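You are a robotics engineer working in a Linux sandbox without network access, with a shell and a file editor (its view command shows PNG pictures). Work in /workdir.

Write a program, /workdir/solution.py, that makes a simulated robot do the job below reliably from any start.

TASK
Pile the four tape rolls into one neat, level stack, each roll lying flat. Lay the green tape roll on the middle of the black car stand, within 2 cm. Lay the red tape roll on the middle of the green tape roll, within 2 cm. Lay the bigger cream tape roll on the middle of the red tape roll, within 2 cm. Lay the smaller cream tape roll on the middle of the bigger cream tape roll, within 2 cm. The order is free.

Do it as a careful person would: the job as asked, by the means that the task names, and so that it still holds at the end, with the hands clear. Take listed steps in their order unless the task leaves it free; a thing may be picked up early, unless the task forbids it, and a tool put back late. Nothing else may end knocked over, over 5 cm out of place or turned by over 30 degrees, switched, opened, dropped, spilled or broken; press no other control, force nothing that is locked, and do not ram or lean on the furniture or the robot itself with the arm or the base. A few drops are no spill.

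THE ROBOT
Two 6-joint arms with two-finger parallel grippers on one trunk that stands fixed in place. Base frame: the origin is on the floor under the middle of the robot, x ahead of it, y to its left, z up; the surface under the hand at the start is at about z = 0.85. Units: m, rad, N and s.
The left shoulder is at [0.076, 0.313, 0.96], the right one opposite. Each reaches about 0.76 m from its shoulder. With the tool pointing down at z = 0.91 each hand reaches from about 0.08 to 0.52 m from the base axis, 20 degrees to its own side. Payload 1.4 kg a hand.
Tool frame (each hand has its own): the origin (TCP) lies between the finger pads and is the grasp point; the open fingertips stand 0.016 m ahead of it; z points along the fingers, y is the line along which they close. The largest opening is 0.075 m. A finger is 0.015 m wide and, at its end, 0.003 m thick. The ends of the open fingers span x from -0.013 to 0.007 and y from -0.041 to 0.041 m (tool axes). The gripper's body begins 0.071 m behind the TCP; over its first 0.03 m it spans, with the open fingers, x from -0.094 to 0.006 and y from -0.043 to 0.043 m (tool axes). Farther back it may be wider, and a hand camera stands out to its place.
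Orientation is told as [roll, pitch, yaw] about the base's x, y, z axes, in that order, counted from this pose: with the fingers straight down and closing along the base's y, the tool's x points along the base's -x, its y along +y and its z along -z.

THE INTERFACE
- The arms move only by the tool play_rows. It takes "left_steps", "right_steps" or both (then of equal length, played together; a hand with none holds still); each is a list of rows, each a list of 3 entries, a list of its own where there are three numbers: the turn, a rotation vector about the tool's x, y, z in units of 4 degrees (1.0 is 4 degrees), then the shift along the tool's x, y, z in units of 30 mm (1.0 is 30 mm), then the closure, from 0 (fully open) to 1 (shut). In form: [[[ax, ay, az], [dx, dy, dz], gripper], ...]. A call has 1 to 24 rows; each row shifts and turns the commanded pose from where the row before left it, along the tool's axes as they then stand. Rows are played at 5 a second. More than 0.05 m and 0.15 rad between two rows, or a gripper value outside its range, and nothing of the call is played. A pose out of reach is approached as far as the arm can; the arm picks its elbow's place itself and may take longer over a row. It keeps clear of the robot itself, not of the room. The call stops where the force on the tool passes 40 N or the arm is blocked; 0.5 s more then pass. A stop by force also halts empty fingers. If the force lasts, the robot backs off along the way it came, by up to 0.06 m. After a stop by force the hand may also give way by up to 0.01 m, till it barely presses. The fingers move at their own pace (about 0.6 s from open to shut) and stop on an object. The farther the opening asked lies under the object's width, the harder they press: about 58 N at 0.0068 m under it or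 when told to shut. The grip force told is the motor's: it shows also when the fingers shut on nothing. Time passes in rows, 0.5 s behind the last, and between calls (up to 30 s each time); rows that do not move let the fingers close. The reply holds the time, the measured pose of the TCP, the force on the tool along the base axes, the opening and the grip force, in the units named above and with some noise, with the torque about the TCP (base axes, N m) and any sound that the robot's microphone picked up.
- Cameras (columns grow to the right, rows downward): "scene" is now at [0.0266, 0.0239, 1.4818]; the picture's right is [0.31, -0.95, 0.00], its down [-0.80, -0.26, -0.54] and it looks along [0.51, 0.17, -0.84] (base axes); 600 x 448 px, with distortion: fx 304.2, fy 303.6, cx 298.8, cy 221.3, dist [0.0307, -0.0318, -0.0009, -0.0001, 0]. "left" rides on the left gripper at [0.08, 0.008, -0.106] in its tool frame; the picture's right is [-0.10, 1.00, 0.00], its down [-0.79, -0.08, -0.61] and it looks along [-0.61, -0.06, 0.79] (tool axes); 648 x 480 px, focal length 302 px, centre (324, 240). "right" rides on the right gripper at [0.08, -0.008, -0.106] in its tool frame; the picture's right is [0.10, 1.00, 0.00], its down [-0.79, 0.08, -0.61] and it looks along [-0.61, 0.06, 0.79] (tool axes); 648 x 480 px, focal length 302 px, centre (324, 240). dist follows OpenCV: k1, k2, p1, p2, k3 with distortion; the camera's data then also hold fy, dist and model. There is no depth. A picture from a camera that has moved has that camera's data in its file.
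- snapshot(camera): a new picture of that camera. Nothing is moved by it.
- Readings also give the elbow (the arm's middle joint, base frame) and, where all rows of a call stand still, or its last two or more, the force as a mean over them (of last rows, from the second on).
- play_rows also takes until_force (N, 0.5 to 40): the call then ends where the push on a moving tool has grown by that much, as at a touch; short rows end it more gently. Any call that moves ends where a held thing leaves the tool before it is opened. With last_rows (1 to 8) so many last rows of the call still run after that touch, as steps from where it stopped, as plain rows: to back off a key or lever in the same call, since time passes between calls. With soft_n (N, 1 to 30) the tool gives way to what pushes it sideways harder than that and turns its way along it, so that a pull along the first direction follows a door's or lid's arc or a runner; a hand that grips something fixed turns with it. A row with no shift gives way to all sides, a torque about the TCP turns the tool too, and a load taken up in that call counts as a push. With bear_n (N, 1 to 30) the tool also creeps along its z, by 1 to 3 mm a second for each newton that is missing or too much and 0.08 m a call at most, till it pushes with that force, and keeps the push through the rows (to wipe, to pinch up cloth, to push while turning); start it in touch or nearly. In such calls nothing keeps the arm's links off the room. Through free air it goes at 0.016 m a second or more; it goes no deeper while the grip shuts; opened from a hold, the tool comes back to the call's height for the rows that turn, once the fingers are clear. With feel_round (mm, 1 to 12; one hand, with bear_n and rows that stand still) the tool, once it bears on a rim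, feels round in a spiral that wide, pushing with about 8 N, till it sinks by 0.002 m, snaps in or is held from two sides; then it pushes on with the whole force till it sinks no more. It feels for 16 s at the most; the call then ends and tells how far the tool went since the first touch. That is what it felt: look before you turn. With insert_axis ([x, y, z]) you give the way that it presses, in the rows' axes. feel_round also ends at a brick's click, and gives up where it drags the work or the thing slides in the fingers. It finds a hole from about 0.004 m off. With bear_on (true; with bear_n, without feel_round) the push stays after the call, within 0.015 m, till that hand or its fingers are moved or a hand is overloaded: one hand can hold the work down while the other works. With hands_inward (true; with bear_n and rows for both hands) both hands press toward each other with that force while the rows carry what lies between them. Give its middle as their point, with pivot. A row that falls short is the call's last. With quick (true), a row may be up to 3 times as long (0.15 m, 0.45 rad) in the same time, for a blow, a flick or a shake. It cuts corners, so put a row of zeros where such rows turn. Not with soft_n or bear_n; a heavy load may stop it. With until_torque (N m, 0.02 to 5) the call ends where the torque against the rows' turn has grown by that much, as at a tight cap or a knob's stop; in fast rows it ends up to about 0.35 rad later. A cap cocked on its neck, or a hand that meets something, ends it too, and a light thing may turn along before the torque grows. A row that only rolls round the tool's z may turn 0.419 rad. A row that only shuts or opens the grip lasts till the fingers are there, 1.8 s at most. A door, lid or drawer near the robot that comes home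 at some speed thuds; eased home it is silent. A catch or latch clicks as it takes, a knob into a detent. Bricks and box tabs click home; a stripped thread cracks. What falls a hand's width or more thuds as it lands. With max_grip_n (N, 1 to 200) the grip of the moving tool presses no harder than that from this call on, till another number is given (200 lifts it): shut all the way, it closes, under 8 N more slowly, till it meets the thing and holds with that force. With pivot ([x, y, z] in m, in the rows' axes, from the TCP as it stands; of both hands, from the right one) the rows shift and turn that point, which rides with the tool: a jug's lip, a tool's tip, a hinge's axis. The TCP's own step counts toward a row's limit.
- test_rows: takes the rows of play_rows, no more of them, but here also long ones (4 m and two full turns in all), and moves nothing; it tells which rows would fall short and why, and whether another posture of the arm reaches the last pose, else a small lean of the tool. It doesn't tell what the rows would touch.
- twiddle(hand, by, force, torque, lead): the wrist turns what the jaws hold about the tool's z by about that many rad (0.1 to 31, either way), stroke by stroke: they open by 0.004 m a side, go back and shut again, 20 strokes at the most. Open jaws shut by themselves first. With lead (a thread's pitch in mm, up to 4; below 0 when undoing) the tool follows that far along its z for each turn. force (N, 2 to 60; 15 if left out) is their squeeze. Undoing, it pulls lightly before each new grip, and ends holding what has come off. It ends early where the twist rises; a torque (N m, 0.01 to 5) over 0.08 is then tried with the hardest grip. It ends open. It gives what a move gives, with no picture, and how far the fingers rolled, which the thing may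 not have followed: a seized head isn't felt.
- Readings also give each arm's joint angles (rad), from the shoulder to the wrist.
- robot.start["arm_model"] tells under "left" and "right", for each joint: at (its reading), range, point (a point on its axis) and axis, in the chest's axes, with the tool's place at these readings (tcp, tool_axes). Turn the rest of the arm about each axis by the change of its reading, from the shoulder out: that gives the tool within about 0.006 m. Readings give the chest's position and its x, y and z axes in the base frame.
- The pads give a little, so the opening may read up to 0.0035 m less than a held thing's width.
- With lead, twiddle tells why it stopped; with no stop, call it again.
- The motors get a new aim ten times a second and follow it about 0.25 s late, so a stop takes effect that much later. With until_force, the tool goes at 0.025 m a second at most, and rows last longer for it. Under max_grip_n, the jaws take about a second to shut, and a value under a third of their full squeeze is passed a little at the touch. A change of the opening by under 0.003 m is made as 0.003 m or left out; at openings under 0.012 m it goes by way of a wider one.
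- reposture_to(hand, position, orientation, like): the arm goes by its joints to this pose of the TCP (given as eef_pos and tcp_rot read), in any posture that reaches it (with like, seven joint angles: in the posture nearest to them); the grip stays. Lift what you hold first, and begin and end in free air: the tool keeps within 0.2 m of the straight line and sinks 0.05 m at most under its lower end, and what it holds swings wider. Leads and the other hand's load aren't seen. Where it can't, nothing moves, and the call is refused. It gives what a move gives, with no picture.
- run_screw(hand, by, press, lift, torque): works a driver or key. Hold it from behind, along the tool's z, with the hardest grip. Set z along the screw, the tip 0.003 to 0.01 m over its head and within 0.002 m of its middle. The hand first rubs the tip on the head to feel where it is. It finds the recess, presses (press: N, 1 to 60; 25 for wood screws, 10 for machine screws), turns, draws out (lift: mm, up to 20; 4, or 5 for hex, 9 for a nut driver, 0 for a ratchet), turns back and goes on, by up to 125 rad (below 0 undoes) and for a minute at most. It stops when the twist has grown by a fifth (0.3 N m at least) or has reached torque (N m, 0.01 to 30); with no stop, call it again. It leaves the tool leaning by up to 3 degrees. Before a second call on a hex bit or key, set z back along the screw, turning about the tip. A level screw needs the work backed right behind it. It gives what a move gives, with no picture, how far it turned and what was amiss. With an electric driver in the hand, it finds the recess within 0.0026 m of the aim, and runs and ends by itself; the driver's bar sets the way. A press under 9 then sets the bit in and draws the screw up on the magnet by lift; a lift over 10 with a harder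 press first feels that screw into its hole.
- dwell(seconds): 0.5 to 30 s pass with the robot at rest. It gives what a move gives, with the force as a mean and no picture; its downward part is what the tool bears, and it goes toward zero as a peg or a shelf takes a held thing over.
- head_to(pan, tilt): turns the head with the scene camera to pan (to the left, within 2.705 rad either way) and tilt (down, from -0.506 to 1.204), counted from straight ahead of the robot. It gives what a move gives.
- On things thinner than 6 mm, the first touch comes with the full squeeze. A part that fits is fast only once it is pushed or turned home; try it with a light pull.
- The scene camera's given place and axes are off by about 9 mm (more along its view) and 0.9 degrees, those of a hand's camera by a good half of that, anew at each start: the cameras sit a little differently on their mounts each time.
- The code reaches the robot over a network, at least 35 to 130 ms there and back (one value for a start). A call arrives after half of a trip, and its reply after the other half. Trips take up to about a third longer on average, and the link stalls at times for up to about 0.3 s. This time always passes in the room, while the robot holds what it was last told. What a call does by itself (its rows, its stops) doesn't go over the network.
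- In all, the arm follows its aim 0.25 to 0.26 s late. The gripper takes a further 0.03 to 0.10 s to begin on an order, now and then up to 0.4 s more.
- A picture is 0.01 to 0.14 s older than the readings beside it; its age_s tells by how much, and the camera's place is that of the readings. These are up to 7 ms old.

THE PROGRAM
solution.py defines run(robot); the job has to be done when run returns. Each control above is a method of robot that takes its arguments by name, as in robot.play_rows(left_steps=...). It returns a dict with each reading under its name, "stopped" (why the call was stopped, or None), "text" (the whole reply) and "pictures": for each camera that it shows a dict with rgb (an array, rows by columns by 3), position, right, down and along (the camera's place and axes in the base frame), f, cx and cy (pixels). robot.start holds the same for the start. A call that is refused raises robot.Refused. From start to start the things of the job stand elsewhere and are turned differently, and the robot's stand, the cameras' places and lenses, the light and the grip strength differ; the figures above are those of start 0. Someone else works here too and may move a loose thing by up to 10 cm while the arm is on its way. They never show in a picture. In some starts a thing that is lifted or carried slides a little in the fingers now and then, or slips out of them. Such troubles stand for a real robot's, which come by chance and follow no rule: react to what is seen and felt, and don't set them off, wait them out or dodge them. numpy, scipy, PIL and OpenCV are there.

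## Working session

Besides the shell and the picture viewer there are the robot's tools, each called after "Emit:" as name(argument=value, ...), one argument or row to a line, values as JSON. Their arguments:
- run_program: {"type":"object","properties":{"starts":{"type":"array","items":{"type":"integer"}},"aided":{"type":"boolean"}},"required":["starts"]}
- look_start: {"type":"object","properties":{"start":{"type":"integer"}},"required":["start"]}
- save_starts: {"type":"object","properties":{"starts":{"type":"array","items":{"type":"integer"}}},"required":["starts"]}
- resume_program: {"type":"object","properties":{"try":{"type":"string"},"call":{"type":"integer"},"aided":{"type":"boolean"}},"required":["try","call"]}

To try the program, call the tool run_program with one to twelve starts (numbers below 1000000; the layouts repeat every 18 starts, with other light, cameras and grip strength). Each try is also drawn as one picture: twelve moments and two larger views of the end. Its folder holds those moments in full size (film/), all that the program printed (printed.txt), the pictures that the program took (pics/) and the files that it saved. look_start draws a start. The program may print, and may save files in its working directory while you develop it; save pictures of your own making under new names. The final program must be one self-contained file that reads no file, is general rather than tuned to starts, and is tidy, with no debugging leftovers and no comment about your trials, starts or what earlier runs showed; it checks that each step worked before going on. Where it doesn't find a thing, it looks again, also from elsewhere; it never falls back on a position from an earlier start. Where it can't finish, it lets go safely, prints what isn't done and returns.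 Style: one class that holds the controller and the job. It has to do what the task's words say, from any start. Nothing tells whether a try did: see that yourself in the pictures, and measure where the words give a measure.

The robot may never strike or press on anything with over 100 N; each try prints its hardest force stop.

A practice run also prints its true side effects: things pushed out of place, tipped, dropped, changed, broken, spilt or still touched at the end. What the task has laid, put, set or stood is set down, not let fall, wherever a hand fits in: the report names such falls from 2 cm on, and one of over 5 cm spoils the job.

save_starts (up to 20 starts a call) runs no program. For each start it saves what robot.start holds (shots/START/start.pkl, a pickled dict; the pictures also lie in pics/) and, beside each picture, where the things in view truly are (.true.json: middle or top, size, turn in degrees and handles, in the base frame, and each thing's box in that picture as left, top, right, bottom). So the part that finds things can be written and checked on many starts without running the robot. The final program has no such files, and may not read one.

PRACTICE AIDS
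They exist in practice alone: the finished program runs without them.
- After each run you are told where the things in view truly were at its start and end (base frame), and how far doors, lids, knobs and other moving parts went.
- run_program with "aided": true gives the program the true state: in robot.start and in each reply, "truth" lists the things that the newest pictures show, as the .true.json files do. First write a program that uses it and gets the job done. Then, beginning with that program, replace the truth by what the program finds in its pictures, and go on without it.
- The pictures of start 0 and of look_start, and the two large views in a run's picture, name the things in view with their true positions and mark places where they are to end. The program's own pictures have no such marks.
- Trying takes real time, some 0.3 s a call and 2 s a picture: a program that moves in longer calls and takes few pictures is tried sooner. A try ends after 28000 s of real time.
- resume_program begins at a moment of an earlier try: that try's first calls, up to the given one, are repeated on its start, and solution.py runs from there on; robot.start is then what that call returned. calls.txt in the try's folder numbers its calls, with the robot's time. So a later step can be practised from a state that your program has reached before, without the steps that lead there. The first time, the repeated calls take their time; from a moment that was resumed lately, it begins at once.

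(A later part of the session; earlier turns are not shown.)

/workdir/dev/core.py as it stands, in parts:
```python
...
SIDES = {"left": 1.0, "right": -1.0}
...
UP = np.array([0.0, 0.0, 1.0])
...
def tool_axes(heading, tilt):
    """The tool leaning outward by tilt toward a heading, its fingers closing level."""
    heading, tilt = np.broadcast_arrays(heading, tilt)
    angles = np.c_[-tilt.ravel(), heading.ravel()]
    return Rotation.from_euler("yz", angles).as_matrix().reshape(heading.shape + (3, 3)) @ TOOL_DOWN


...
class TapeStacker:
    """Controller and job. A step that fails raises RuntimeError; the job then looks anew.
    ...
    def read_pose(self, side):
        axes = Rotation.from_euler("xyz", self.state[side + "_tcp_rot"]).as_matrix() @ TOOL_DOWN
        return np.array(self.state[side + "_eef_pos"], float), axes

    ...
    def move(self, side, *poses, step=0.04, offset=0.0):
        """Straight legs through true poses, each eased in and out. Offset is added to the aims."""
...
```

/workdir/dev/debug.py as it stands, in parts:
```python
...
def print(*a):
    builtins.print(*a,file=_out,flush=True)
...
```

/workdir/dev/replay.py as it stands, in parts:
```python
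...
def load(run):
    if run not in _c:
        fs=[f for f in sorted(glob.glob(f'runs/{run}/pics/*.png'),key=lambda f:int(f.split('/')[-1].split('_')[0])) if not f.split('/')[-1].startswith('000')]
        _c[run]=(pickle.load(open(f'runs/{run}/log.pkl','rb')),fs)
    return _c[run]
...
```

Emit:
resume_program(
  try="runs/006_start14",
  call=185,
)

```text
start 14: the program ran to its end; ended at 277 s after 51 calls; force stops 0; side effects: none; picture: runs/009_start14/film.png
truly, at the start (base frame, m): insulating tape middle [0.476, 0.16, 0.859], turned 9.0 degrees; car stand middle [0.479, -0.048, 0.876], turned 93.0 degrees; insulating tape middle [0.59, 0.207, 0.859], turned -16.0 degrees; masking tape roll middle [0.669, 0.219, 0.864], turned 148.0 degrees; lining tape roll middle [0.709, -0.086, 0.856], turned -17.0 degrees; front left wheel middle [0.737, -0.302, 0.88], turned to -0.0 degrees (shut 0.0, open 360.0); steering knuckle middle [0.742, -0.297, 0.881], turned to 0.0 degrees (shut 0.0, open 16.0); suspension arm middle [0.764, -0.278, 0.874], turned to -0.0 degrees (shut 0.0, open 7.0); servo lead middle [0.771, -0.363, 0.861], turned to -0.0 degrees (shut 0.0, open 50.0); suspension arm middle [0.805, -0.229, 0.874], turned to -0.0 degrees (shut 0.0, open 7.0); steering knuckle middle [0.818, -0.203, 0.881], turned to 0.0 degrees (shut 0.0, open 16.0); front right wheel middle [0.823, -0.198, 0.88], turned to 0.0 degrees (shut 0.0, open 360.0)
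truly, at the end (base frame, m): insulating tape middle [0.481, -0.049, 0.911], turned -17.0 degrees; car stand middle [0.479, -0.048, 0.876], turned 93.0 degrees; insulating tape middle [0.482, -0.051, 0.93], turned -46.0 degrees; masking tape roll middle [0.482, -0.051, 0.954], turned 114.0 degrees; lining tape roll middle [0.709, -0.086, 0.856], turned -17.0 degrees; pickup wheel middle [0.793, -0.044, 0.878], turned to -0.0 degrees (shut 0.0, open 360.0); M3 by 12 screw middle [0.705, 0.049, 0.852], turned -15.0 degrees; M3 by 8 screw middle [0.686, 0.078, 0.852], turned 70.0 degrees; steering knuckle middle [0.818, -0.203, 0.881], turned to 0.0 degrees (shut 0.0, open 16.0); front right wheel middle [0.823, -0.198, 0.88], turned to 0.0 degrees (shut 0.0, open 360.0); suspension arm middle [0.764, -0.278, 0.874], turned to -0.0 degrees (shut 0.0, open 7.0); gyro gain dial middle [0.814, -0.27, 0.922], turned to 110.0 degrees (shut 0.0, open 220.0); model pickup middle [0.886, -0.072, 0.892], turned -53.0 degrees; pickup wheel middle [0.889, -0.17, 0.878], turned to -0.0 degrees (shut 0.0, open 360.0); pickup shell middle [0.901, -0.091, 0.906], turned -53.0 degrees; battery pack middle [0.905, -0.056, 0.872], turned -53.0 degrees
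truly, parts that move: front left wheel turns from 0 (shut) to 360 (open) degrees: -0 at the start, -0 to -0 on the way, -0 at the end; steering knuckle turns from 0 (shut) to 16 (open) degrees: 0 at the start, 0 to 0 on the way, 0 at the end; suspension arm turns from 0 (shut) to 7 (open) degrees: -0 at the start, -0 to -0 on the way, -0 at the end; servo lead turns from 0 (shut) to 50 (open) degrees: -0 at the start, -0 to -0 on the way, -0 at the end; suspension arm turns from 0 (shut) to 7 (open) degrees: -0 at the start, -0 to -0 on the way, -0 at the end; steering knuckle turns from 0 (shut) to 16 (open) degrees: 0 at the start, 0 to 0 on the way, 0 at the end; front right wheel turns from 0 (shut) to 360 (open) degrees: 0 at the start, 0 to 0 on the way, 0 at the end; pickup wheel turns from 0 (shut) to 360 (open) degrees: -0 at the start, -0 to -0 on the way, -0 at the end
```

```bash
cd /workdir; cat runs/009_start14/out.txt
```

```text
spare 0.08848523784863355
0.12 t0 q3 1.41 read [ 0.5969 -0.1288  0.9217] real-read [-11.4  -3.7  19.2] rot [ 1.4 -2.4  0. ] 1.00
0.12 t1 q3 1.41 read [ 0.5968 -0.1287  0.9217] real-read [-11.   -3.7  19.4] rot [ 1.4 -2.3  0. ] 0.99
0.12 t5 q3 1.41 read [ 0.5969 -0.1284  0.9217] real-read [-11.2  -3.   20.5] rot [ 0.9 -2.   0. ] 0.99
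spare 0.04128120910657673
0.07 t0 q3 1.03 read [ 0.6466 -0.1129  0.9269] real-read [-11.1   0.1  17.4] rot [ 1.7 -2.2  0. ] 0.98
0.07 t1 q3 1.03 read [ 0.6467 -0.113   0.9268] real-read [-11.1  -0.1  17.5] rot [ 1.9 -2.1  0. ] 0.98
0.07 t5 q3 1.03 read [ 0.6467 -0.1128  0.9267] real-read [-11.2   0.1  16.7] rot [ 1.8 -2.5  0. ] 0.99
spare 0.01747479707317129
0.045 t0 q3 0.71 read [ 0.6714 -0.1044  0.9241] real-read [-7.7  3.6 24.4] rot [ 1.6 -3.7  0. ] 0.98
0.045 t1 q3 0.72 read [ 0.6696 -0.1046  0.92  ] real-read [-11.2   1.2  14. ] rot [ 1.5 -2.7  0. ] 0.99
0.045 t5 q3 0.72 read [ 0.6695 -0.1047  0.9196] real-read [-11.2   1.8  14.1] rot [ 1.1 -2.7  0. ] 0.98
spare 0.003136446345243016
0.03 t0 q3 0.40 read [ 0.6802 -0.1014  0.9045] real-read [ 2.7  7.4 45.1] rot [ 2.8 -5.9  0. ] 0.99
0.03 t1 q3 0.40 read [ 0.682  -0.101   0.9061] real-read [-13.6   1.1  26.7] rot [ 2.5 -4.9  0. ] 0.98
0.03 t5 q3 0.40 read [ 0.6809 -0.1012  0.9035] real-read [-22.8  -2.2   9.5] rot [ 1.3 -2.7  0. ] 1.00
spare -0.004525916887073378
0.022 t0 q3 0.32 read [ 0.6823 -0.1006  0.9037] real-read [-19.2  -0.9  22.1] rot [ 2.1 -4.4  0. ] 0.98
0.022 t1 q3 0.33 read [ 0.682  -0.1007  0.9017] real-read [-26.6  -4.    8.1] rot [ 1.5 -2.7  0. ] 1.00
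0.022 t5 q3 0.33 read [ 0.682  -0.1006  0.902 ] real-read [-27.1  -3.8   8.3] rot [ 1.1 -2.6  0. ] 1.00
spare -0.009320003935178733
0.017 t0 q3 0.33 read [ 0.682  -0.1006  0.902 ] real-read [-27.3  -3.8   8.5] rot [ 1.  -2.6  0. ] 1.00
0.017 t1 q3 0.33 read [ 0.6819 -0.1006  0.9023] real-read [-27.1  -3.8   8.4] rot [ 1.1 -2.5  0. ] 0.99
0.017 t5 q3 0.34 read [ 0.6817 -0.1006  0.9025] real-read [-26.8  -4.3   8. ] rot [ 1.7 -2.7  0. ] 0.99
spare 0.003136446345243016
0.03 t0 q3 0.47 read [ 0.6855 -0.0991  0.9324] real-read [-37.2  -8.  -18.5] rot [0.3 0.5 0. ] 0.99
0.03 t1 q3 0.46 read [ 0.6842 -0.0995  0.9291] real-read [-21.9  -2.2  10.4] rot [ 1.8 -2.9  0. ] 1.00
0.03 t5 q3 0.46 read [ 0.6843 -0.0994  0.9292] real-read [-22.1  -2.2  11.7] rot [ 1.6 -2.2  0. ] 0.99
spare 0.04128120910657673
0.07 t0 none 1.08
0.07 t1 q3 1.08 read [ 0.6423 -0.1129  0.9228] real-read [-24.1  -5.7  -9.3] rot [0.4 0.3 0. ] 0.99
0.07 t5 q3 1.07 read [ 0.6441 -0.1125  0.9264] real-read [-11.   -0.3  17.1] rot [ 1.6 -2.5  0. ] 0.98
```

```bash
cd /workdir; cat > dev/exp2.py <<'E'
def run(robot):
    np.set_printoptions(precision=4,suppress=True,linewidth=170)
    s=robot.dwell(seconds=0.5); s['pictures']={c:robot.snapshot(camera=c)['pictures'][c] for c in SIDES}
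    robot.start.update(s)
    t=TapeStacker(robot); side='right'
    t.hands[side]['closure']=0.28
    f=open('out.txt','w')
    for tilt,z0 in ((30,0.885),(50,0.885),(58,0.895),(66,0.915)):
        p=np.array([0.58,-0.30,z0]); ax=tool_axes(0.0,np.radians(tilt))
        t.move(side,(p+0.03*UP,ax)); t.move(side,(p,ax),step=0.01); t.state=robot.dwell(seconds=2.0)
        out=[]
        for k in range(1,17):
            t.move(side,(p-0.004*k*UP,ax)); r,a=t.read_pose(side); out.append((round((p[2]-0.004*k-0.85)*1e3),round((r[2]-0.85)*1e3,1),round(np.degrees(np.arccos(-a[2,2])),1),t.state['right_force'][2]))
            if r[2]-(p[2]-0.004*k)>0.022: break
        print(tilt,out,file=f,flush=True)
        cv2.imwrite(f'm{tilt}.png',robot.snapshot(camera='right')['pictures']['right']['rgb'][...,::-1])
        t.move(side,(p+0.03*UP,ax))
E
cat dev/core.py dev/exp2.py > solution.py; python3 -m py_compile solution.py; cat > dev/err.py <<'E'
import sys,glob,re,pickle,numpy as np
np.set_printoptions(precision=0,suppress=True)
for d in sorted(glob.glob('runs/00[56]_start*')):
    L=pickle.load(open(d+'/log.pkl','rb'));row=[];prev=None
    for a,b in zip(L,L[1:]):
        if b['held'] and not a['held']:
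            n=b['held']['name'];m=b['things'][n]['at']
            c=min((np.array(t['centre']) for t in a['truth'] if 'tape' in t['name']),key=lambda c:np.linalg.norm(c-m))
            row.append(f"{n[0]}{a['cam'][0]} q3 {a['state'][a['cam']+'_joint angles'][3]:.2f} {(c-m)*1e3}")
    print(d[5:],' | '.join(row))
E
python3 dev/err.py
```

```text
005_start0 gl q3 1.99 [-1.  0.  1.] | rl q3 1.46 [-1. -0.  0.] | bl q3 0.87 [-3.  0. -2.] | sr q3 0.93 [-2. -4.  0.]
005_start3 gl q3 1.60 [-1. -2.  2.] | rl q3 0.93 [-3. -4.  2.] | bl q3 0.93 [-7. -3.  2.] | sr q3 0.73 [-4.  1.  1.]
005_start4 gl q3 1.78 [ 0.  1. -1.] | rl q3 1.20 [-1.  1. -2.] | bl q3 0.78 [-1.  1. -6.] | sr q3 0.76 [-4. -3. -5.]
005_start8 gl q3 1.84 [-1. -0.  0.] | rl q3 0.93 [-0.  2. -0.] | bl q3 0.95 [-2.  2. -0.] | sl q3 0.93 [-2.  2. -1.]
006_start12 gl q3 1.90 [-1. -0.  4.] | rl q3 1.67 [-2. -0.  4.] | bl q3 1.09 [-3. -1.  4.] | sl q3 0.69 [-5. -1.  2.]
006_start13 gl q3 2.07 [-2.  4. -3.] | rl q3 1.38 [-1.  6. -3.] | bl q3 0.97 [ -1.   9. -10.] | sr q3 1.11 [ -0. -10. -11.]
006_start14 gl q3 1.87 [-1.  5. -8.] | rl q3 1.43 [ -2.   0. -10.] | bl q3 1.02 [ -3.   1. -13.]
006_start17 gl q3 1.52 [ 0.  4. -2.] | rl q3 1.17 [-2.  3. -5.] | bl q3 0.99 [-2.  3. -9.] | sr q3 0.30 [-1. -0.  6.]
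```

Emit:
resume_program(
  try="runs/006_start14",
  call=185,
)

```text
start 14: the program ran to its end; ended at 293 s after 75 calls; force stops 0; side effects: none; picture: runs/010_start14/film.png
truly, at the start (base frame, m): insulating tape middle [0.476, 0.16, 0.859], turned 9.0 degrees; car stand middle [0.479, -0.048, 0.876], turned 93.0 degrees; insulating tape middle [0.59, 0.207, 0.859], turned -16.0 degrees; masking tape roll middle [0.669, 0.219, 0.864], turned 148.0 degrees; lining tape roll middle [0.709, -0.086, 0.856], turned -17.0 degrees; front left wheel middle [0.737, -0.302, 0.88], turned to -0.0 degrees (shut 0.0, open 360.0); steering knuckle middle [0.742, -0.297, 0.881], turned to 0.0 degrees (shut 0.0, open 16.0); suspension arm middle [0.764, -0.278, 0.874], turned to -0.0 degrees (shut 0.0, open 7.0); servo lead middle [0.771, -0.363, 0.861], turned to -0.0 degrees (shut 0.0, open 50.0); suspension arm middle [0.805, -0.229, 0.874], turned to -0.0 degrees (shut 0.0, open 7.0); steering knuckle middle [0.818, -0.203, 0.881], turned to 0.0 degrees (shut 0.0, open 16.0); front right wheel middle [0.823, -0.198, 0.88], turned to 0.0 degrees (shut 0.0, open 360.0)
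truly, at the end (base frame, m): insulating tape middle [0.481, -0.049, 0.911], turned -17.0 degrees; car stand middle [0.479, -0.048, 0.876], turned 93.0 degrees; insulating tape middle [0.482, -0.051, 0.93], turned -46.0 degrees; masking tape roll middle [0.482, -0.051, 0.954], turned 114.0 degrees; lining tape roll middle [0.709, -0.086, 0.856], turned -17.0 degrees; front left wheel middle [0.737, -0.302, 0.88], turned to -0.0 degrees (shut 0.0, open 360.0); suspension arm middle [0.764, -0.278, 0.874], turned to -0.0 degrees (shut 0.0, open 7.0); servo lead middle [0.771, -0.363, 0.861], turned to -0.0 degrees (shut 0.0, open 50.0); servo lead middle [0.785, -0.355, 0.888], turned to 0.0 degrees (shut 0.0, open 50.0); servo lead middle [0.801, -0.337, 0.891], turned to -0.0 degrees (shut 0.0, open 50.0); front right wheel middle [0.823, -0.198, 0.88], turned to 0.0 degrees (shut 0.0, open 360.0); rally car chassis middle [0.853, -0.31, 0.911], turned -39.0 degrees; battery pack middle [0.873, -0.285, 0.871], turned 141.0 degrees; rally car shell middle [0.802, -0.493, 0.89], turned -27.0 degrees; rear left wheel middle [0.876, -0.416, 0.88], turned to -0.0 degrees (shut 0.0, open 360.0); pickup wheel middle [0.793, -0.044, 0.878], turned to -0.0 degrees (shut 0.0, open 360.0)
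truly, parts that move: front left wheel turns from 0 (shut) to 360 (open) degrees: -0 at the start, -0 to -0 on the way, -0 at the end; steering knuckle turns from 0 (shut) to 16 (open) degrees: 0 at the start, 0 to 0 on the way, 0 at the end; suspension arm turns from 0 (shut) to 7 (open) degrees: -0 at the start, -0 to -0 on the way, -0 at the end; servo lead turns from 0 (shut) to 50 (open) degrees: -0 at the start, -0 to -0 on the way, -0 at the end; suspension arm turns from 0 (shut) to 7 (open) degrees: -0 at the start, -0 to -0 on the way, -0 at the end; steering knuckle turns from 0 (shut) to 16 (open) degrees: 0 at the start, 0 to 0 on the way, 0 at the end; front right wheel turns from 0 (shut) to 360 (open) degrees: 0 at the start, 0 to 0 on the way, 0 at the end; rear left wheel turns from 0 (shut) to 360 (open) degrees: -0 at the start, -0 to -0 on the way, -0 at the end
```

```bash
cd /workdir; cat runs/010_start14/out.txt | sed 's/np.float64//g'
```

```text
30 [(31, (46.5), (31.2), 2.4), (27, (42.7), (31.3), 2.4), (23, (39.2), (31.4), 1.2), (19, (35.5), (31.3), 1.7), (15, (30.5), (31.3), 0.8), (11, (26.2), (31.2), 2.8), (7, (23.1), (31.2), 2.1), (3, (19.9), (31.3), 2.0), (-1, (14.9), (31.2), 1.1), (-5, (9.1), (31.1), 1.1), (-9, (7.2), (31.4), 2.4), (-13, (6.8), (31.4), 4.2), (-17, (6.5), (31.5), 6.6)]
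50 [(31, (45.3), (51.2), 2.8), (27, (39.9), (51.2), 1.8), (23, (36.9), (51.3), 2.2), (19, (33.7), (51.2), 2.1), (15, (29.8), (51.2), 2.4), (11, (24.5), (51.1), 2.6), (7, (20.4), (51.2), 2.3), (3, (16.2), (51.2), 1.1), (-1, (12.5), (51.2), 1.5), (-5, (7.7), (51.1), 3.0), (-9, (3.9), (51.2), 1.9), (-13, (-0.4), (51.3), 3.4), (-17, (-0.6), (51.2), 7.5), (-21, (-0.4), (51.3), 8.0), (-25, (-0.5), (51.3), 11.2)]
58 [(41, (52.9), (58.9), 1.4), (37, (49.6), (59.0), 2.0), (33, (44.3), (59.0), 1.4), (29, (40.5), (58.9), 1.5), (25, (37.0), (59.0), 2.7), (21, (33.7), (59.0), 1.1), (17, (29.0), (59.0), 1.6), (13, (25.4), (59.0), 1.9), (9, (20.4), (59.0), 0.6), (5, (19.0), (59.0), 4.0), (1, (19.0), (59.0), 6.7), (-3, (19.0), (59.0), 8.9)]
66 [(61, (72.7), (67.0), 2.1), (57, (68.9), (67.1), 0.6), (53, (64.4), (67.0), 2.3), (49, (60.6), (67.1), 2.6), (45, (56.9), (67.0), 1.5), (41, (51.8), (67.0), 1.9), (37, (48.8), (67.1), 1.6), (33, (44.5), (67.0), 2.5), (29, (40.4), (67.1), 1.8), (25, (39.2), (67.2), 5.0), (21, (39.4), (67.2), 6.7), (17, (39.4), (67.3), 10.4)]
```

```bash
cd /workdir; cat > /tmp/a.py <<'E'
import pickle,numpy as np,glob
from scipy.spatial.transform import Rotation as R
np.set_printoptions(precision=1,suppress=True,linewidth=170)
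M=pickle.load(open('shots/0/start.pkl','rb'))['arm_model']
idx=[0,1,3,4,5,6]
def fk(side,q):
    m=M[side];rot=np.eye(3);tr=np.zeros(3);P=[];A=[]
    for j in idx:
        p=rot@m['point'][j]+tr;a=rot@m['axis'][j];P.append(p);A.append(a)
        r=R.from_rotvec(a*(q[j]-m['at'][j])).as_matrix();rot=r@rot;tr=r@(tr-p)+p
    tcp=rot@m['tcp']+tr;P=np.array(P);A=np.array(A)
    return tcp+[0,0,0.96],rot@np.array(m['tool_axes']).T,np.c_[np.cross(A,tcp-P),A].T
for d in sorted(glob.glob('runs/006_start*')):
    P=pickle.load(open(d+'/plays.pkl','rb'))
    for sd in ('left','right'):
        rows=[];e=[]
        for side,n,a0,r0,aims,r1,F,q0,q1,c,held in P:
            if side!=sd or q1[3]<0.7 or n>8 or n<2: continue
            p,ax,J=fk(side,q1);e.append(np.linalg.norm(p-r1[0]))
            lead=np.linalg.solve(J,np.r_[aims[-1][0]-r1[0],R.from_matrix(aims[-1][1]@r1[1].T).as_rotvec()])
            rows.append(np.r_[np.subtract(q1,q0)[idx],lead])
        if not rows: continue
        rows=np.array(rows)*1e3;out=''
        for j in range(6):
            up=rows[rows[:,j]>4,6+j];dn=rows[rows[:,j]<-4,6+j]
            f=lambda x:f'{np.median(x):5.1f}~{1.48*np.median(abs(x-np.median(x))):3.1f}' if len(x)>1 else '    -    '
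            out+=f' |{f(up)} {f(dn)}'
        print(d[9:],sd[0],'fk %.1f'%(1e3*np.max(e)),out)
E
python3 /tmp/a.py
```

```text
start12 l fk 1.1  | -1.1~3.1  -2.5~1.2 |  9.8~4.8 -16.2~7.3 |  9.6~9.6  -5.4~4.9 |  2.4~4.6  -8.3~6.3 | -1.5~1.2  -2.7~4.1 |    -      -4.4~3.2
start12 r fk 0.3  |    -         -     |    -      -5.2~10.5 |    -         -     | 11.0~4.8     -     |    -         -     |    -         -    
start13 l fk 1.1  |  4.3~2.8  -1.1~1.9 |  6.9~4.5 -14.2~7.1 | 13.4~12.2  -9.2~9.5 |  5.5~6.6  -8.3~7.2 |  2.4~2.0  -2.3~5.5 |  4.2~3.5  -0.6~3.6
start13 r fk 1.3  |  1.9~1.2   0.4~2.8 |  3.2~0.8  -6.6~8.9 | 10.9~7.8 -10.5~3.5 |  4.5~4.8 -10.5~7.3 |  2.4~3.3   1.1~7.6 |  4.6~4.7     -    
start14 l fk 1.1  |  6.1~4.1  -1.0~1.4 |  7.5~5.9 -15.3~8.0 |  8.5~7.4  -7.8~8.9 |  3.8~6.0  -9.1~7.2 |  2.4~3.5  -1.8~3.4 | -1.8~3.9  -1.2~3.9
start14 r fk 0.9  |  3.4~1.4  -4.5~3.7 |  7.8~3.2 -10.1~8.5 |  6.5~7.6  -5.0~6.6 |  2.0~5.3  -9.5~5.3 |  4.9~1.6  -0.0~1.6 | -3.1~6.7     -    
start17 l fk 1.3  |  4.3~3.1  -2.2~0.8 | 10.9~4.6  -5.9~13.3 |  7.2~8.7 -12.5~7.3 |  8.7~6.1  -7.4~4.3 |  3.7~2.3  -4.0~1.5 |    -         -    
start17 r fk 1.0  |    -      -0.9~3.4 |  6.8~3.2 -12.1~2.7 | 19.8~12.2  -3.9~5.4 | -0.9~7.4 -17.4~6.8 |    -      -6.6~1.7 |    -         -    
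```

```bash
cd /workdir && cat build.sh && cat src/a_head.py && cat src/b_motion.py
```

```text
cd /workdir; cat src/a_head.py src/b_motion.py src/c_vision.py src/d_job.py > dev/core.py
if [ "$1" = final ]; then cp dev/core.py solution.py; else cat dev/core.py dev/debug.py > solution.py; fi
python3 -m py_compile solution.py
"""Stack four tape rolls on the car stand: green, red, big cream, small cream.

The scene camera finds the things roughly. Every grasp and every setting down is then
steered with the hand's own camera, by fitting the things' shapes to the picture's edges.
"""
import cv2
import numpy as np
from scipy.spatial.transform import Rotation

# The things (m). A roll's core is the dark disc or the card tube seen on its face.
BENCH_Z = 0.85
STAND = "car stand"
STAND_HEIGHT = 0.052
# Plates of the stand: half length, half width, corner radius, lower and upper height.
STAND_PLATES = ((0.054, 0.038, 0.008, 0.045, 0.052), (0.0615, 0.0475, 0.010, 0.0, 0.006))
ROLLS = {
    "green roll": dict(radius=0.031, height=0.019, core=0.0205, hole=0.017, tint="green"),
    "red roll": dict(radius=0.031, height=0.019, core=0.0205, hole=0.017, tint="red"),
    "big cream roll": dict(radius=0.021, height=0.028, core=0.0127, hole=None, tint="cream"),
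    "small cream roll": dict(radius=0.014, height=0.013, core=0.0078, hole=None, tint="cream"),
}
ORDER = list(ROLLS)
WORK_AREA = ((0.24, 0.82), (-0.50, 0.50))

# The hand (tool frame, m).
SIDES = {"left": 1.0, "right": -1.0}
TOOL_DOWN = np.diag([-1.0, 1.0, -1.0])
MAX_GAP = 0.075
FINGER_TIP = np.array([0.0065, 0.0016, 0.0155])
PAD_POINT = np.array([0.0, 0.0, 0.008])
# Corners of one finger, with y counted outward from its pad.
FINGER_HULL = np.array([[0.006, 0.0, 0.016], [0.006, 0.003, 0.016], [-0.006, 0.0, 0.016],
                        [0.006, 0.019, -0.040], [0.006, 0.025, -0.058], [0.006, 0.0, -0.058],
                        [-0.080, 0.0, -0.060]])
RAIL_EDGE = np.array([[0.006, -0.065, -0.056], [0.006, 0.065, -0.056]])
# Balls (x, y, z, radius) that cover the hand behind its fingers: camera, stalk, rails, motor.
HAND_BALLS = np.array([[0.087, 0.0, -0.115, 0.019], [0.055, 0.0, -0.128, 0.012],
                       [0.020, 0.0, -0.133, 0.012], [-0.008, 0.0, -0.078, 0.020],
                       [-0.008, 0.048, -0.068, 0.020], [-0.008, -0.048, -0.068, 0.020],
                       [-0.065, 0.040, -0.078, 0.028], [-0.065, -0.040, -0.078, 0.028],
                       [-0.044, 0.0, -0.110, 0.040], [-0.044, 0.0, -0.166, 0.045]])
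ROW_TURN, ROW_SHIFT, MAX_ROWS = np.radians(4.0), 0.03, 24

# The arm (m): its upright axis, its links, and the wrist's place in the tool frame.
ARM_AXIS = np.array([0.06, 0.30, 0.96])
SHOULDER_OUT, UPPER_ARM, FOREARM, FOREARM_BEND, WRIST_LINK = 0.02, 0.264, 0.2522, 0.2402, 0.074
WRIST_POINT = np.array([-0.044, 0.0, -0.1663])
WRIST_PITCH_LIMIT, WRIST_ROLL_LIMIT, ELBOW_LIMIT = 1.536, 2.059, 3.054

# Choices.
TILTS = np.radians([12, 18, 24, 29, 33, 37, 40, 43, 46, 48, 50])
SWINGS = np.radians([0, -12, 12, -25, 25, -40, 40, -55, 55])
PARK, PARK_LOADED = np.array([0.27, 0.42, 1.02]), np.array([0.39, 0.30, 0.98])
HEAD_VIEWS = ((0.0, 0.92), (0.3, 0.8), (-0.3, 1.0))
HOVER, SET_BACK = 0.075, 0.025
GRIP_FORCE, PAD_GIVE = 20.0, 0.001
SEARCH_SPOTS = ((0.44, 0.30, 1.07), (0.44, 0.10, 1.07), (0.28, 0.10, 1.07))
REACHES = (6, 5, 4, 3, 2.5, 2, 2, 2)  # how far (px) each round of a fit looks for edges
MAX_ROUNDS = 22

UP = np.array([0.0, 0.0, 1.0])


def turn(vector):
    return Rotation.from_rotvec(vector).as_matrix()


def turn_vector(matrix):
    return Rotation.from_matrix(matrix).as_rotvec()


def squared_up(matrix):
    """The nearest exact rotation."""
    return Rotation.from_matrix(matrix).as_matrix()


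def camera_axes(picture):
    return squared_up(np.array([picture["right"], picture["down"], picture["along"]], float).T)


def turn_between(a, b):
    """The shortest turn that takes the unit vector a to b."""
    axis = np.cross(a, b)
    size = np.linalg.norm(axis)
    return turn(axis / max(size, 1e-9) * np.arctan2(size, a @ b))


def unit(vector):
    return vector / np.maximum(np.linalg.norm(vector, axis=-1, keepdims=True), 1e-9)


def ramp(value, low, high):
    return np.clip((value - low) / (high - low), 0.0, 1.0)


def grid(*axes):
    return np.stack(np.meshgrid(*axes, indexing="ij"), -1).reshape(-1, len(axes))


def around(reach, step):
    """Offsets from -reach to reach, with zero among them."""
    count = int(round(reach / step))
    return np.arange(-count, count + 1) * step


def tool_axes(heading, tilt):
    """The tool leaning outward by tilt toward a heading, its fingers closing level."""
    heading, tilt = np.broadcast_arrays(heading, tilt)
    angles = np.c_[-tilt.ravel(), heading.ravel()]
    return Rotation.from_euler("yz", angles).as_matrix().reshape(heading.shape + (3, 3)) @ TOOL_DOWN


def slant(thing):
    """The angle between a thing's axis and the upright."""
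    return np.arccos(min(abs(thing["pose"][2, 2]), 1.0))


def apart(a, b):
    """Level distance between two points."""
    return float(np.linalg.norm((a - b)[:2]))


class TapeStacker:
    """Controller and job. A step that fails raises RuntimeError; the job then looks anew.

    A thing is a dict: name, at (a roll's middle, the middle of the stand's top) and pose.
    """

    def __init__(self, robot):
        self.robot = robot
        self.state = robot.start
        self.hands = {side: self.new_hand(side) for side in SIDES}
        self.things = {}
        self.stack = []  # each laid roll's middle, counted from the middle of the stand's top
        self.held = None
        self.scene_shifts = []
        self.false_leads = []
        self.bare_spots = np.zeros((0, 3))
        self.tries = dict.fromkeys(ORDER, 0)
        for side in SIDES:
            self.make_view(self.state["pictures"][side], side)

    def new_hand(self, side):
        position, axes = self.read_pose(side)
        picture = self.state["pictures"][side]
        return dict(aim=(position, axes), closure=0.0, lean=np.eye(3), levelled=False, mount_shifts=[],
                    camera_axes=axes.T @ camera_axes(picture),
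                    camera_place=axes.T @ (picture["position"] - position))

    # ------------------------------------------------------------------ moving

    def read_pose(self, side):
        axes = Rotation.from_euler("xyz", self.state[side + "_tcp_rot"]).as_matrix() @ TOOL_DOWN
        return np.array(self.state[side + "_eef_pos"], float), axes

    def pose(self, side):
        """The tool's pose, with its axes corrected by what its camera has shown."""
        position, axes = self.read_pose(side)
        return position, axes @ self.hands[side]["lean"]

    def gap(self, side):
        return self.state[side + "_finger_gap"]

    def play(self, side, aims):
        """Send the arm through a list of aims, one row each."""
        hand, rows = self.hands[side], []
        for (position, axes), (following, following_axes) in zip([hand["aim"]] + aims, aims):
            rows.append([(turn_vector(axes.T @ following_axes) / ROW_TURN).tolist(),
                         (axes.T @ (following - position) / ROW_SHIFT).tolist(), hand["closure"]])
        for first in range(0, len(rows), MAX_ROWS):
            part = slice(first, first + MAX_ROWS)
            self.state = self.robot.play_rows(max_grip_n=GRIP_FORCE, **{side + "_steps": rows[part]})
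            stopped = self.state["stopped"]
            cut_short = stopped or "out of reach" in self.state["text"]
            hand["aim"] = self.read_pose(side) if cut_short else aims[part][-1]
            if stopped:
                self.state = self.robot.dwell(seconds=1.5)
            self.check_hold()
            if stopped:
                raise RuntimeError(f"the {side} arm stopped: {stopped}")
            if cut_short:
                return

    def check_hold(self):
        if self.held and self.gap(self.held["side"]) < 0.4 * ROLLS[self.held["name"]]["height"]:
            name, self.held = self.held["name"], None
            self.things.pop(name, None)
            raise RuntimeError(f"the {name} slipped out of the fingers")

    def move(self, side, *poses, step=0.04, offset=0.0):
        """Straight legs through true poses, each eased in and out. Offset is added to the aims."""
        hand, aims = self.hands[side], []
        position, axes = hand["aim"]
        for goal, goal_axes in poses:
            goal, goal_axes = self.within_reach(side, goal + offset, goal_axes @ hand["lean"].T, 0.001)
            twist = turn_vector(axes.T @ goal_axes)
            count = int(1.5 * max(np.linalg.norm(goal - position) / step, np.linalg.norm(twist) / 0.13)) + 1
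            for t in np.arange(1, count + 1) / count:
                share = t * t * (3 - 2 * t)
                aims.append((position + share * (goal - position), axes @ turn(share * twist)))
            position, axes = goal, goal_axes
        self.play(side, aims + aims[-1:])

    def nudge(self, side, position, axes, tolerance=0.0012, rounds=3):
        """A short, exact move: the aim keeps the lead that the joints' friction needs."""
        for _ in range(rounds):
            lead = np.clip(self.hands[side]["aim"][0] - self.read_pose(side)[0], -0.012, 0.012)
            self.move(side, (position, axes), step=0.012, offset=lead)
            if np.linalg.norm(self.read_pose(side)[0] - position) < tolerance:
                return

    def set_gap(self, side, gap):
        hand = self.hands[side]
        hand["closure"] = float(np.clip(1 - gap / MAX_GAP, 0.0, 1.0))
        self.play(side, [hand["aim"]] * 4)

    def travel(self, side, goal):
        """Go to a pose, by a raised way where the straight one passes too near to something."""
        start, ways = self.pose(side), []
        things = [thing for name, thing in self.things.items()
                  if not (self.held and name == self.held["name"])]
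        for rise in (None, 0.0, 0.03, 0.06, 0.09, 0.12):
            way = [start, goal]
            if rise is not None:
                level = max(start[0][2], goal[0][2]) + rise
                way[1:1] = [self.within_reach(side, np.r_[p[:2], level], axes, 0.01) for p, axes in way]
            shares = np.linspace(0, 1, 20)[:, None]
            positions = np.vstack([a[0] + shares * (b[0] - a[0]) for a, b in zip(way, way[1:])])
            axes = np.vstack([a[1] @ turn(shares * turn_vector(a[1].T @ b[1])) for a, b in zip(way, way[1:])])
            room = self.clearance(side, positions, axes, things, self.gap(side), self.held)
            ways.append((room.min(), way))
            if room.min() >= min(0.035, room[0] - 0.002, room[-1] - 0.002):
                ways = ways[-1:]
                break
        self.move(side, *max(ways, key=lambda entry: entry[0])[1][1:], step=0.03 if self.held else 0.045)

    def withdraw(self, side, height):
        """Up and clear of whatever is under the fingers."""
        position, axes = self.pose(side)
        self.move(side, self.hover(side, position, axes, min(height, 0.025)),
                  self.hover(side, position, axes, height), step=0.02)

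    def park(self, side):
        """Take a hand out of the scene camera's way."""
        goal = (PARK_LOADED if self.held and self.held["side"] == side else PARK) * [1, SIDES[side], 1]
        position = self.pose(side)[0]
        if np.linalg.norm(position - goal) < 0.03:
            return
        low = self.top_near(position) + 0.06 - position[2]
        if low > 0.005:
            self.withdraw(side, low)
        self.travel(side, (goal, tool_axes(self.bearing(side, goal), np.radians(15))))

    def top_near(self, position):
        """The height of what stands around a place."""
        return max([BENCH_Z + 0.02] + [self.top_of(thing) for name, thing in self.things.items()
                                       if apart(thing["at"], position) < 0.1
                                       and not (self.held and name == self.held["name"])])

    @staticmethod
    def top_of(thing):
        return thing["at"][2] + (0.0 if thing["name"] == STAND else ROLLS[thing["name"]]["height"] / 2)

    # ------------------------------------------------------------------ reach and room

    @staticmethod
    def bearing(side, position):
        offset = position - ARM_AXIS * [1, SIDES[side], 1]
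        return np.arctan2(offset[..., 1], offset[..., 0])

    def posture(self, side, position, axes):
        """Spare reach (m), spare joint travel (rad), and the shoulder, elbow and wrist."""
        base = ARM_AXIS * [1, SIDES[side], 1]
        centre = position + axes @ WRIST_POINT
        outward = unit((centre - base) * [1, 1, 0])
        normal, pointing = np.cross(UP, outward), axes[..., 2]
        link = unit(pointing - normal * (pointing * normal).sum(-1, keepdims=True))
        shoulder, wrist = base + SHOULDER_OUT * outward, centre - WRIST_LINK * link
        out, up = ((wrist - shoulder) * outward).sum(-1), (wrist - shoulder)[..., 2]
        span = np.hypot(out, up)
        bend = np.arccos(np.clip((span ** 2 - UPPER_ARM ** 2 - FOREARM ** 2) / (2 * UPPER_ARM * FOREARM), -1, 1))
        lift = np.arctan2(out, up) - np.arctan2(FOREARM * np.sin(bend), UPPER_ARM + FOREARM * np.cos(bend))
        elbow = shoulder + UPPER_ARM * (outward * np.sin(lift)[..., None] + UP * np.cos(lift)[..., None])
        pitch = np.pi - np.arctan2((link * outward).sum(-1), -link[..., 2]) - lift - bend - FOREARM_BEND
        roll = np.arccos(np.clip((axes[..., 0] * np.cross(normal, link)).sum(-1), -1, 1))
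        travel = np.min([WRIST_PITCH_LIMIT - np.abs(pitch), WRIST_ROLL_LIMIT - roll,
                         ELBOW_LIMIT - bend - FOREARM_BEND], axis=0)
        return UPPER_ARM + FOREARM - span, travel, (shoulder, elbow, wrist)

    def within_reach(self, side, position, axes, margin):
        """The pose, drawn toward the shoulder and leant outward as far as the arm needs it."""
        for _ in range(60):
            reach, travel, _ = self.posture(side, position, axes)
            bearing = self.bearing(side, position)
            if reach < margin:
                inward = -np.array([np.cos(bearing), np.sin(bearing), 0.0])
                position = position + inward * (margin - reach + 2e-4)
            elif travel < 5 * margin:
                axes = turn(0.015 * np.array([np.sin(bearing), -np.cos(bearing), 0.0])) @ axes
            else:
                break
        return position, axes

    def hover(self, side, position, axes, height):
        return self.within_reach(side, position + height * UP, axes, min(0.003 + 0.1 * height, 0.01))

    def lookout(self, side, position, axes):
        """A pose above and short of a goal, from which the hand's camera sees all round it."""
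        return self.hover(side, position - SET_BACK * unit(axes[:, 2] * [1, 1, 0]), axes, HOVER)

    def clearance(self, side, position, axes, things, gap=None, held=None):
        """Least distance of hand and arm from the things; with a gap, of the fingers too."""
        balls = [HAND_BALLS]
        if gap is not None:
            balls += [[[0.0, sign * (gap / 2 + 0.002), 0.009, 0.008],
                       [-0.008, sign * (gap / 2 + 0.006), -0.022, 0.015]] for sign in (-1, 1)]
        if held:
            roll, angles = ROLLS[held["name"]], np.arange(8) * np.pi / 4
            rim = np.c_[np.cos(angles), np.sin(angles), 0 * angles] @ held["pose"].T
            size = roll["height"] / 2
            balls.append(np.c_[held["at"] + rim * (roll["radius"] - 0.7 * size), np.full(8, size)])
        balls = np.vstack(balls)
        shoulder, elbow, wrist = self.posture(side, position, axes)[2]
        links = [a + t * (b - a) for a, b in ((shoulder, elbow), (elbow, wrist)) for t in (0.4, 0.6, 0.8, 1)]
        centres = np.concatenate([position[..., None, :] + balls[:, :3] @ np.swapaxes(axes, -1, -2),
                                  np.stack(links, -2)], -2)
        radii = np.r_[balls[:, 3], np.full(len(links), 0.038)]
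        room = centres[..., 0, 2] - radii[0] - BENCH_Z + 0.004
        for thing in things:
            offset = centres[..., :2] - thing["at"][:2]
            if thing["name"] == STAND:
                beyond = np.abs(offset @ thing["pose"][:2, :2]) - STAND_PLATES[1][:2]
                level = np.linalg.norm(np.maximum(beyond, 0.0), axis=-1)
            else:
                level = np.maximum(np.linalg.norm(offset, axis=-1) - ROLLS[thing["name"]]["radius"], 0.0)
            above = np.maximum(centres[..., 2] - self.top_of(thing), 0.0)
            room = np.minimum(room, (np.hypot(level, above) - radii).min(-1))
        return room

    # ------------------------------------------------------------------ planning

    @staticmethod
    def opening(name):
        return min(MAX_GAP, 2 * ROLLS[name]["radius"] + 0.026)

    @staticmethod
    def grip_point(name, middle, axes):
        """Where the TCP is when the pads hold a roll, with their tips above its lower face."""
        height = ROLLS[name]["height"]
        position = middle - axes @ PAD_POINT
        position[..., 2] = middle[..., 2] - height / 2 + 0.001 + 0.19 * height - (axes @ FINGER_TIP)[..., 2]
        return position

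    def pose_costs(self, side, name, middles, tilts=TILTS):
        """For each middle and tilt: the cost of handling the roll there, and the best heading."""
        middles = middles[:, None, None]
        headings = self.bearing(side, middles) + SWINGS + 0 * tilts[:, None]
        axes = tool_axes(headings, tilts[:, None])
        position = self.grip_point(name, middles, axes)
        reach, travel, _ = self.posture(side, position, axes)
        others = [thing for other, thing in self.things.items() if other != name]
        beside = [thing for thing in others if self.top_of(thing) > middles[..., 2].min()]
        drawn_back = position + 0.025 * (UP - unit(axes[..., 2] * [1, 1, 0]))
        room = np.min([self.clearance(side, position, axes, others),
                       self.clearance(side, drawn_back, axes, others),
                       self.clearance(side, position, axes, beside, self.opening(name)) + 0.005], axis=0)
        cost = (np.abs(SWINGS) + 3 * ramp(-reach, -0.025, 0.0) ** 2 + 2 * ramp(-travel, -0.15, 0.0)
                + 4 * ramp(-room, -0.035, 0.0) ** 2
                + 1500 * (np.maximum(0.002 - reach, 0) + np.maximum(0.008 - room, 0) + np.maximum(-0.1 * travel, 0)))
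        best = cost.argmin(-1)[..., None]
        return np.take_along_axis(cost, best, -1)[..., 0], np.take_along_axis(headings, best, -1)[..., 0]

    def seat(self, name, support):
        """The middle of a roll that lies centred on a support."""
        return np.r_[support["at"][:2], self.top_of(support) + ROLLS[name]["height"] / 2]

    def free_spots(self, name):
        """Bare places on the bench where a roll can be put down to be taken anew."""
        spots = self.bare_spots + UP * ROLLS[name]["height"] / 2
        for other, thing in self.things.items():
            if other != name:
                size = 0.08 if other == STAND else ROLLS[other]["radius"]
                far = np.linalg.norm((spots - thing["at"])[:, :2], axis=1)
                spots = spots[far > size + ROLLS[name]["radius"] + 0.03]
        return spots

    def onward_costs(self, name, spots):
        """The cost of taking a roll from each spot straight to the stack."""
        goal = self.seat(name, self.support_of(name))[None]
        return np.min([self.pose_costs(side, name, spots)[0] + self.pose_costs(side, name, goal)[0]
                       + self.tilt_costs(TILTS) for side in SIDES], axis=(0, 2))

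    @staticmethod
    def tilt_costs(tilts):
        return 2.0 * (tilts / TILTS[-1]) ** 3

    def plan_pick(self, name, sides):
        """The hand and its axes for a grasp, with an eye to where the roll has to go."""
        middle = self.things[name]["at"][None]
        goal = self.seat(name, self.support_of(name))[None]
        spots = self.free_spots(name)
        onward = self.onward_costs(name, spots)[:, None] + 4.0 if len(spots) else None
        plans = []
        for side in sides:
            cost, headings = self.pose_costs(side, name, middle)
            after = self.pose_costs(side, name, goal)[0][0]
            if len(spots):
                after = np.minimum(after, (self.pose_costs(side, name, spots)[0] + onward).min(0))
            total = cost[0] + after + self.tilt_costs(TILTS)
            best = total.argmin()
            plans.append((total[best], side, tool_axes(headings[0, best], TILTS[best])))
        return min(plans, key=lambda plan: plan[0])[1:]

    def plan_place(self, side, name, aside):
        """Where the held roll goes (None for the stack, or a spot) and the tool's heading there."""
        tilt = np.array([np.arctan2(-self.held["pose"][0, 2], -self.held["pose"][2, 2])])
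        cost, headings = self.pose_costs(side, name, self.seat(name, self.support_of(name))[None], tilt)
        spots = self.free_spots(name)
        if (aside or cost[0, 0] > 6.0) and len(spots):
            spot_costs, spot_headings = self.pose_costs(side, name, spots, tilt)
            total = spot_costs[:, 0] + self.onward_costs(name, spots) + 4.0
            if aside or total.min() < cost[0, 0]:
                return spots[total.argmin()], spot_headings[total.argmin(), 0]
        return None, headings[0, 0]

    def support_of(self, name):
        return self.things[([STAND] + ORDER)[ORDER.index(name)]]
```

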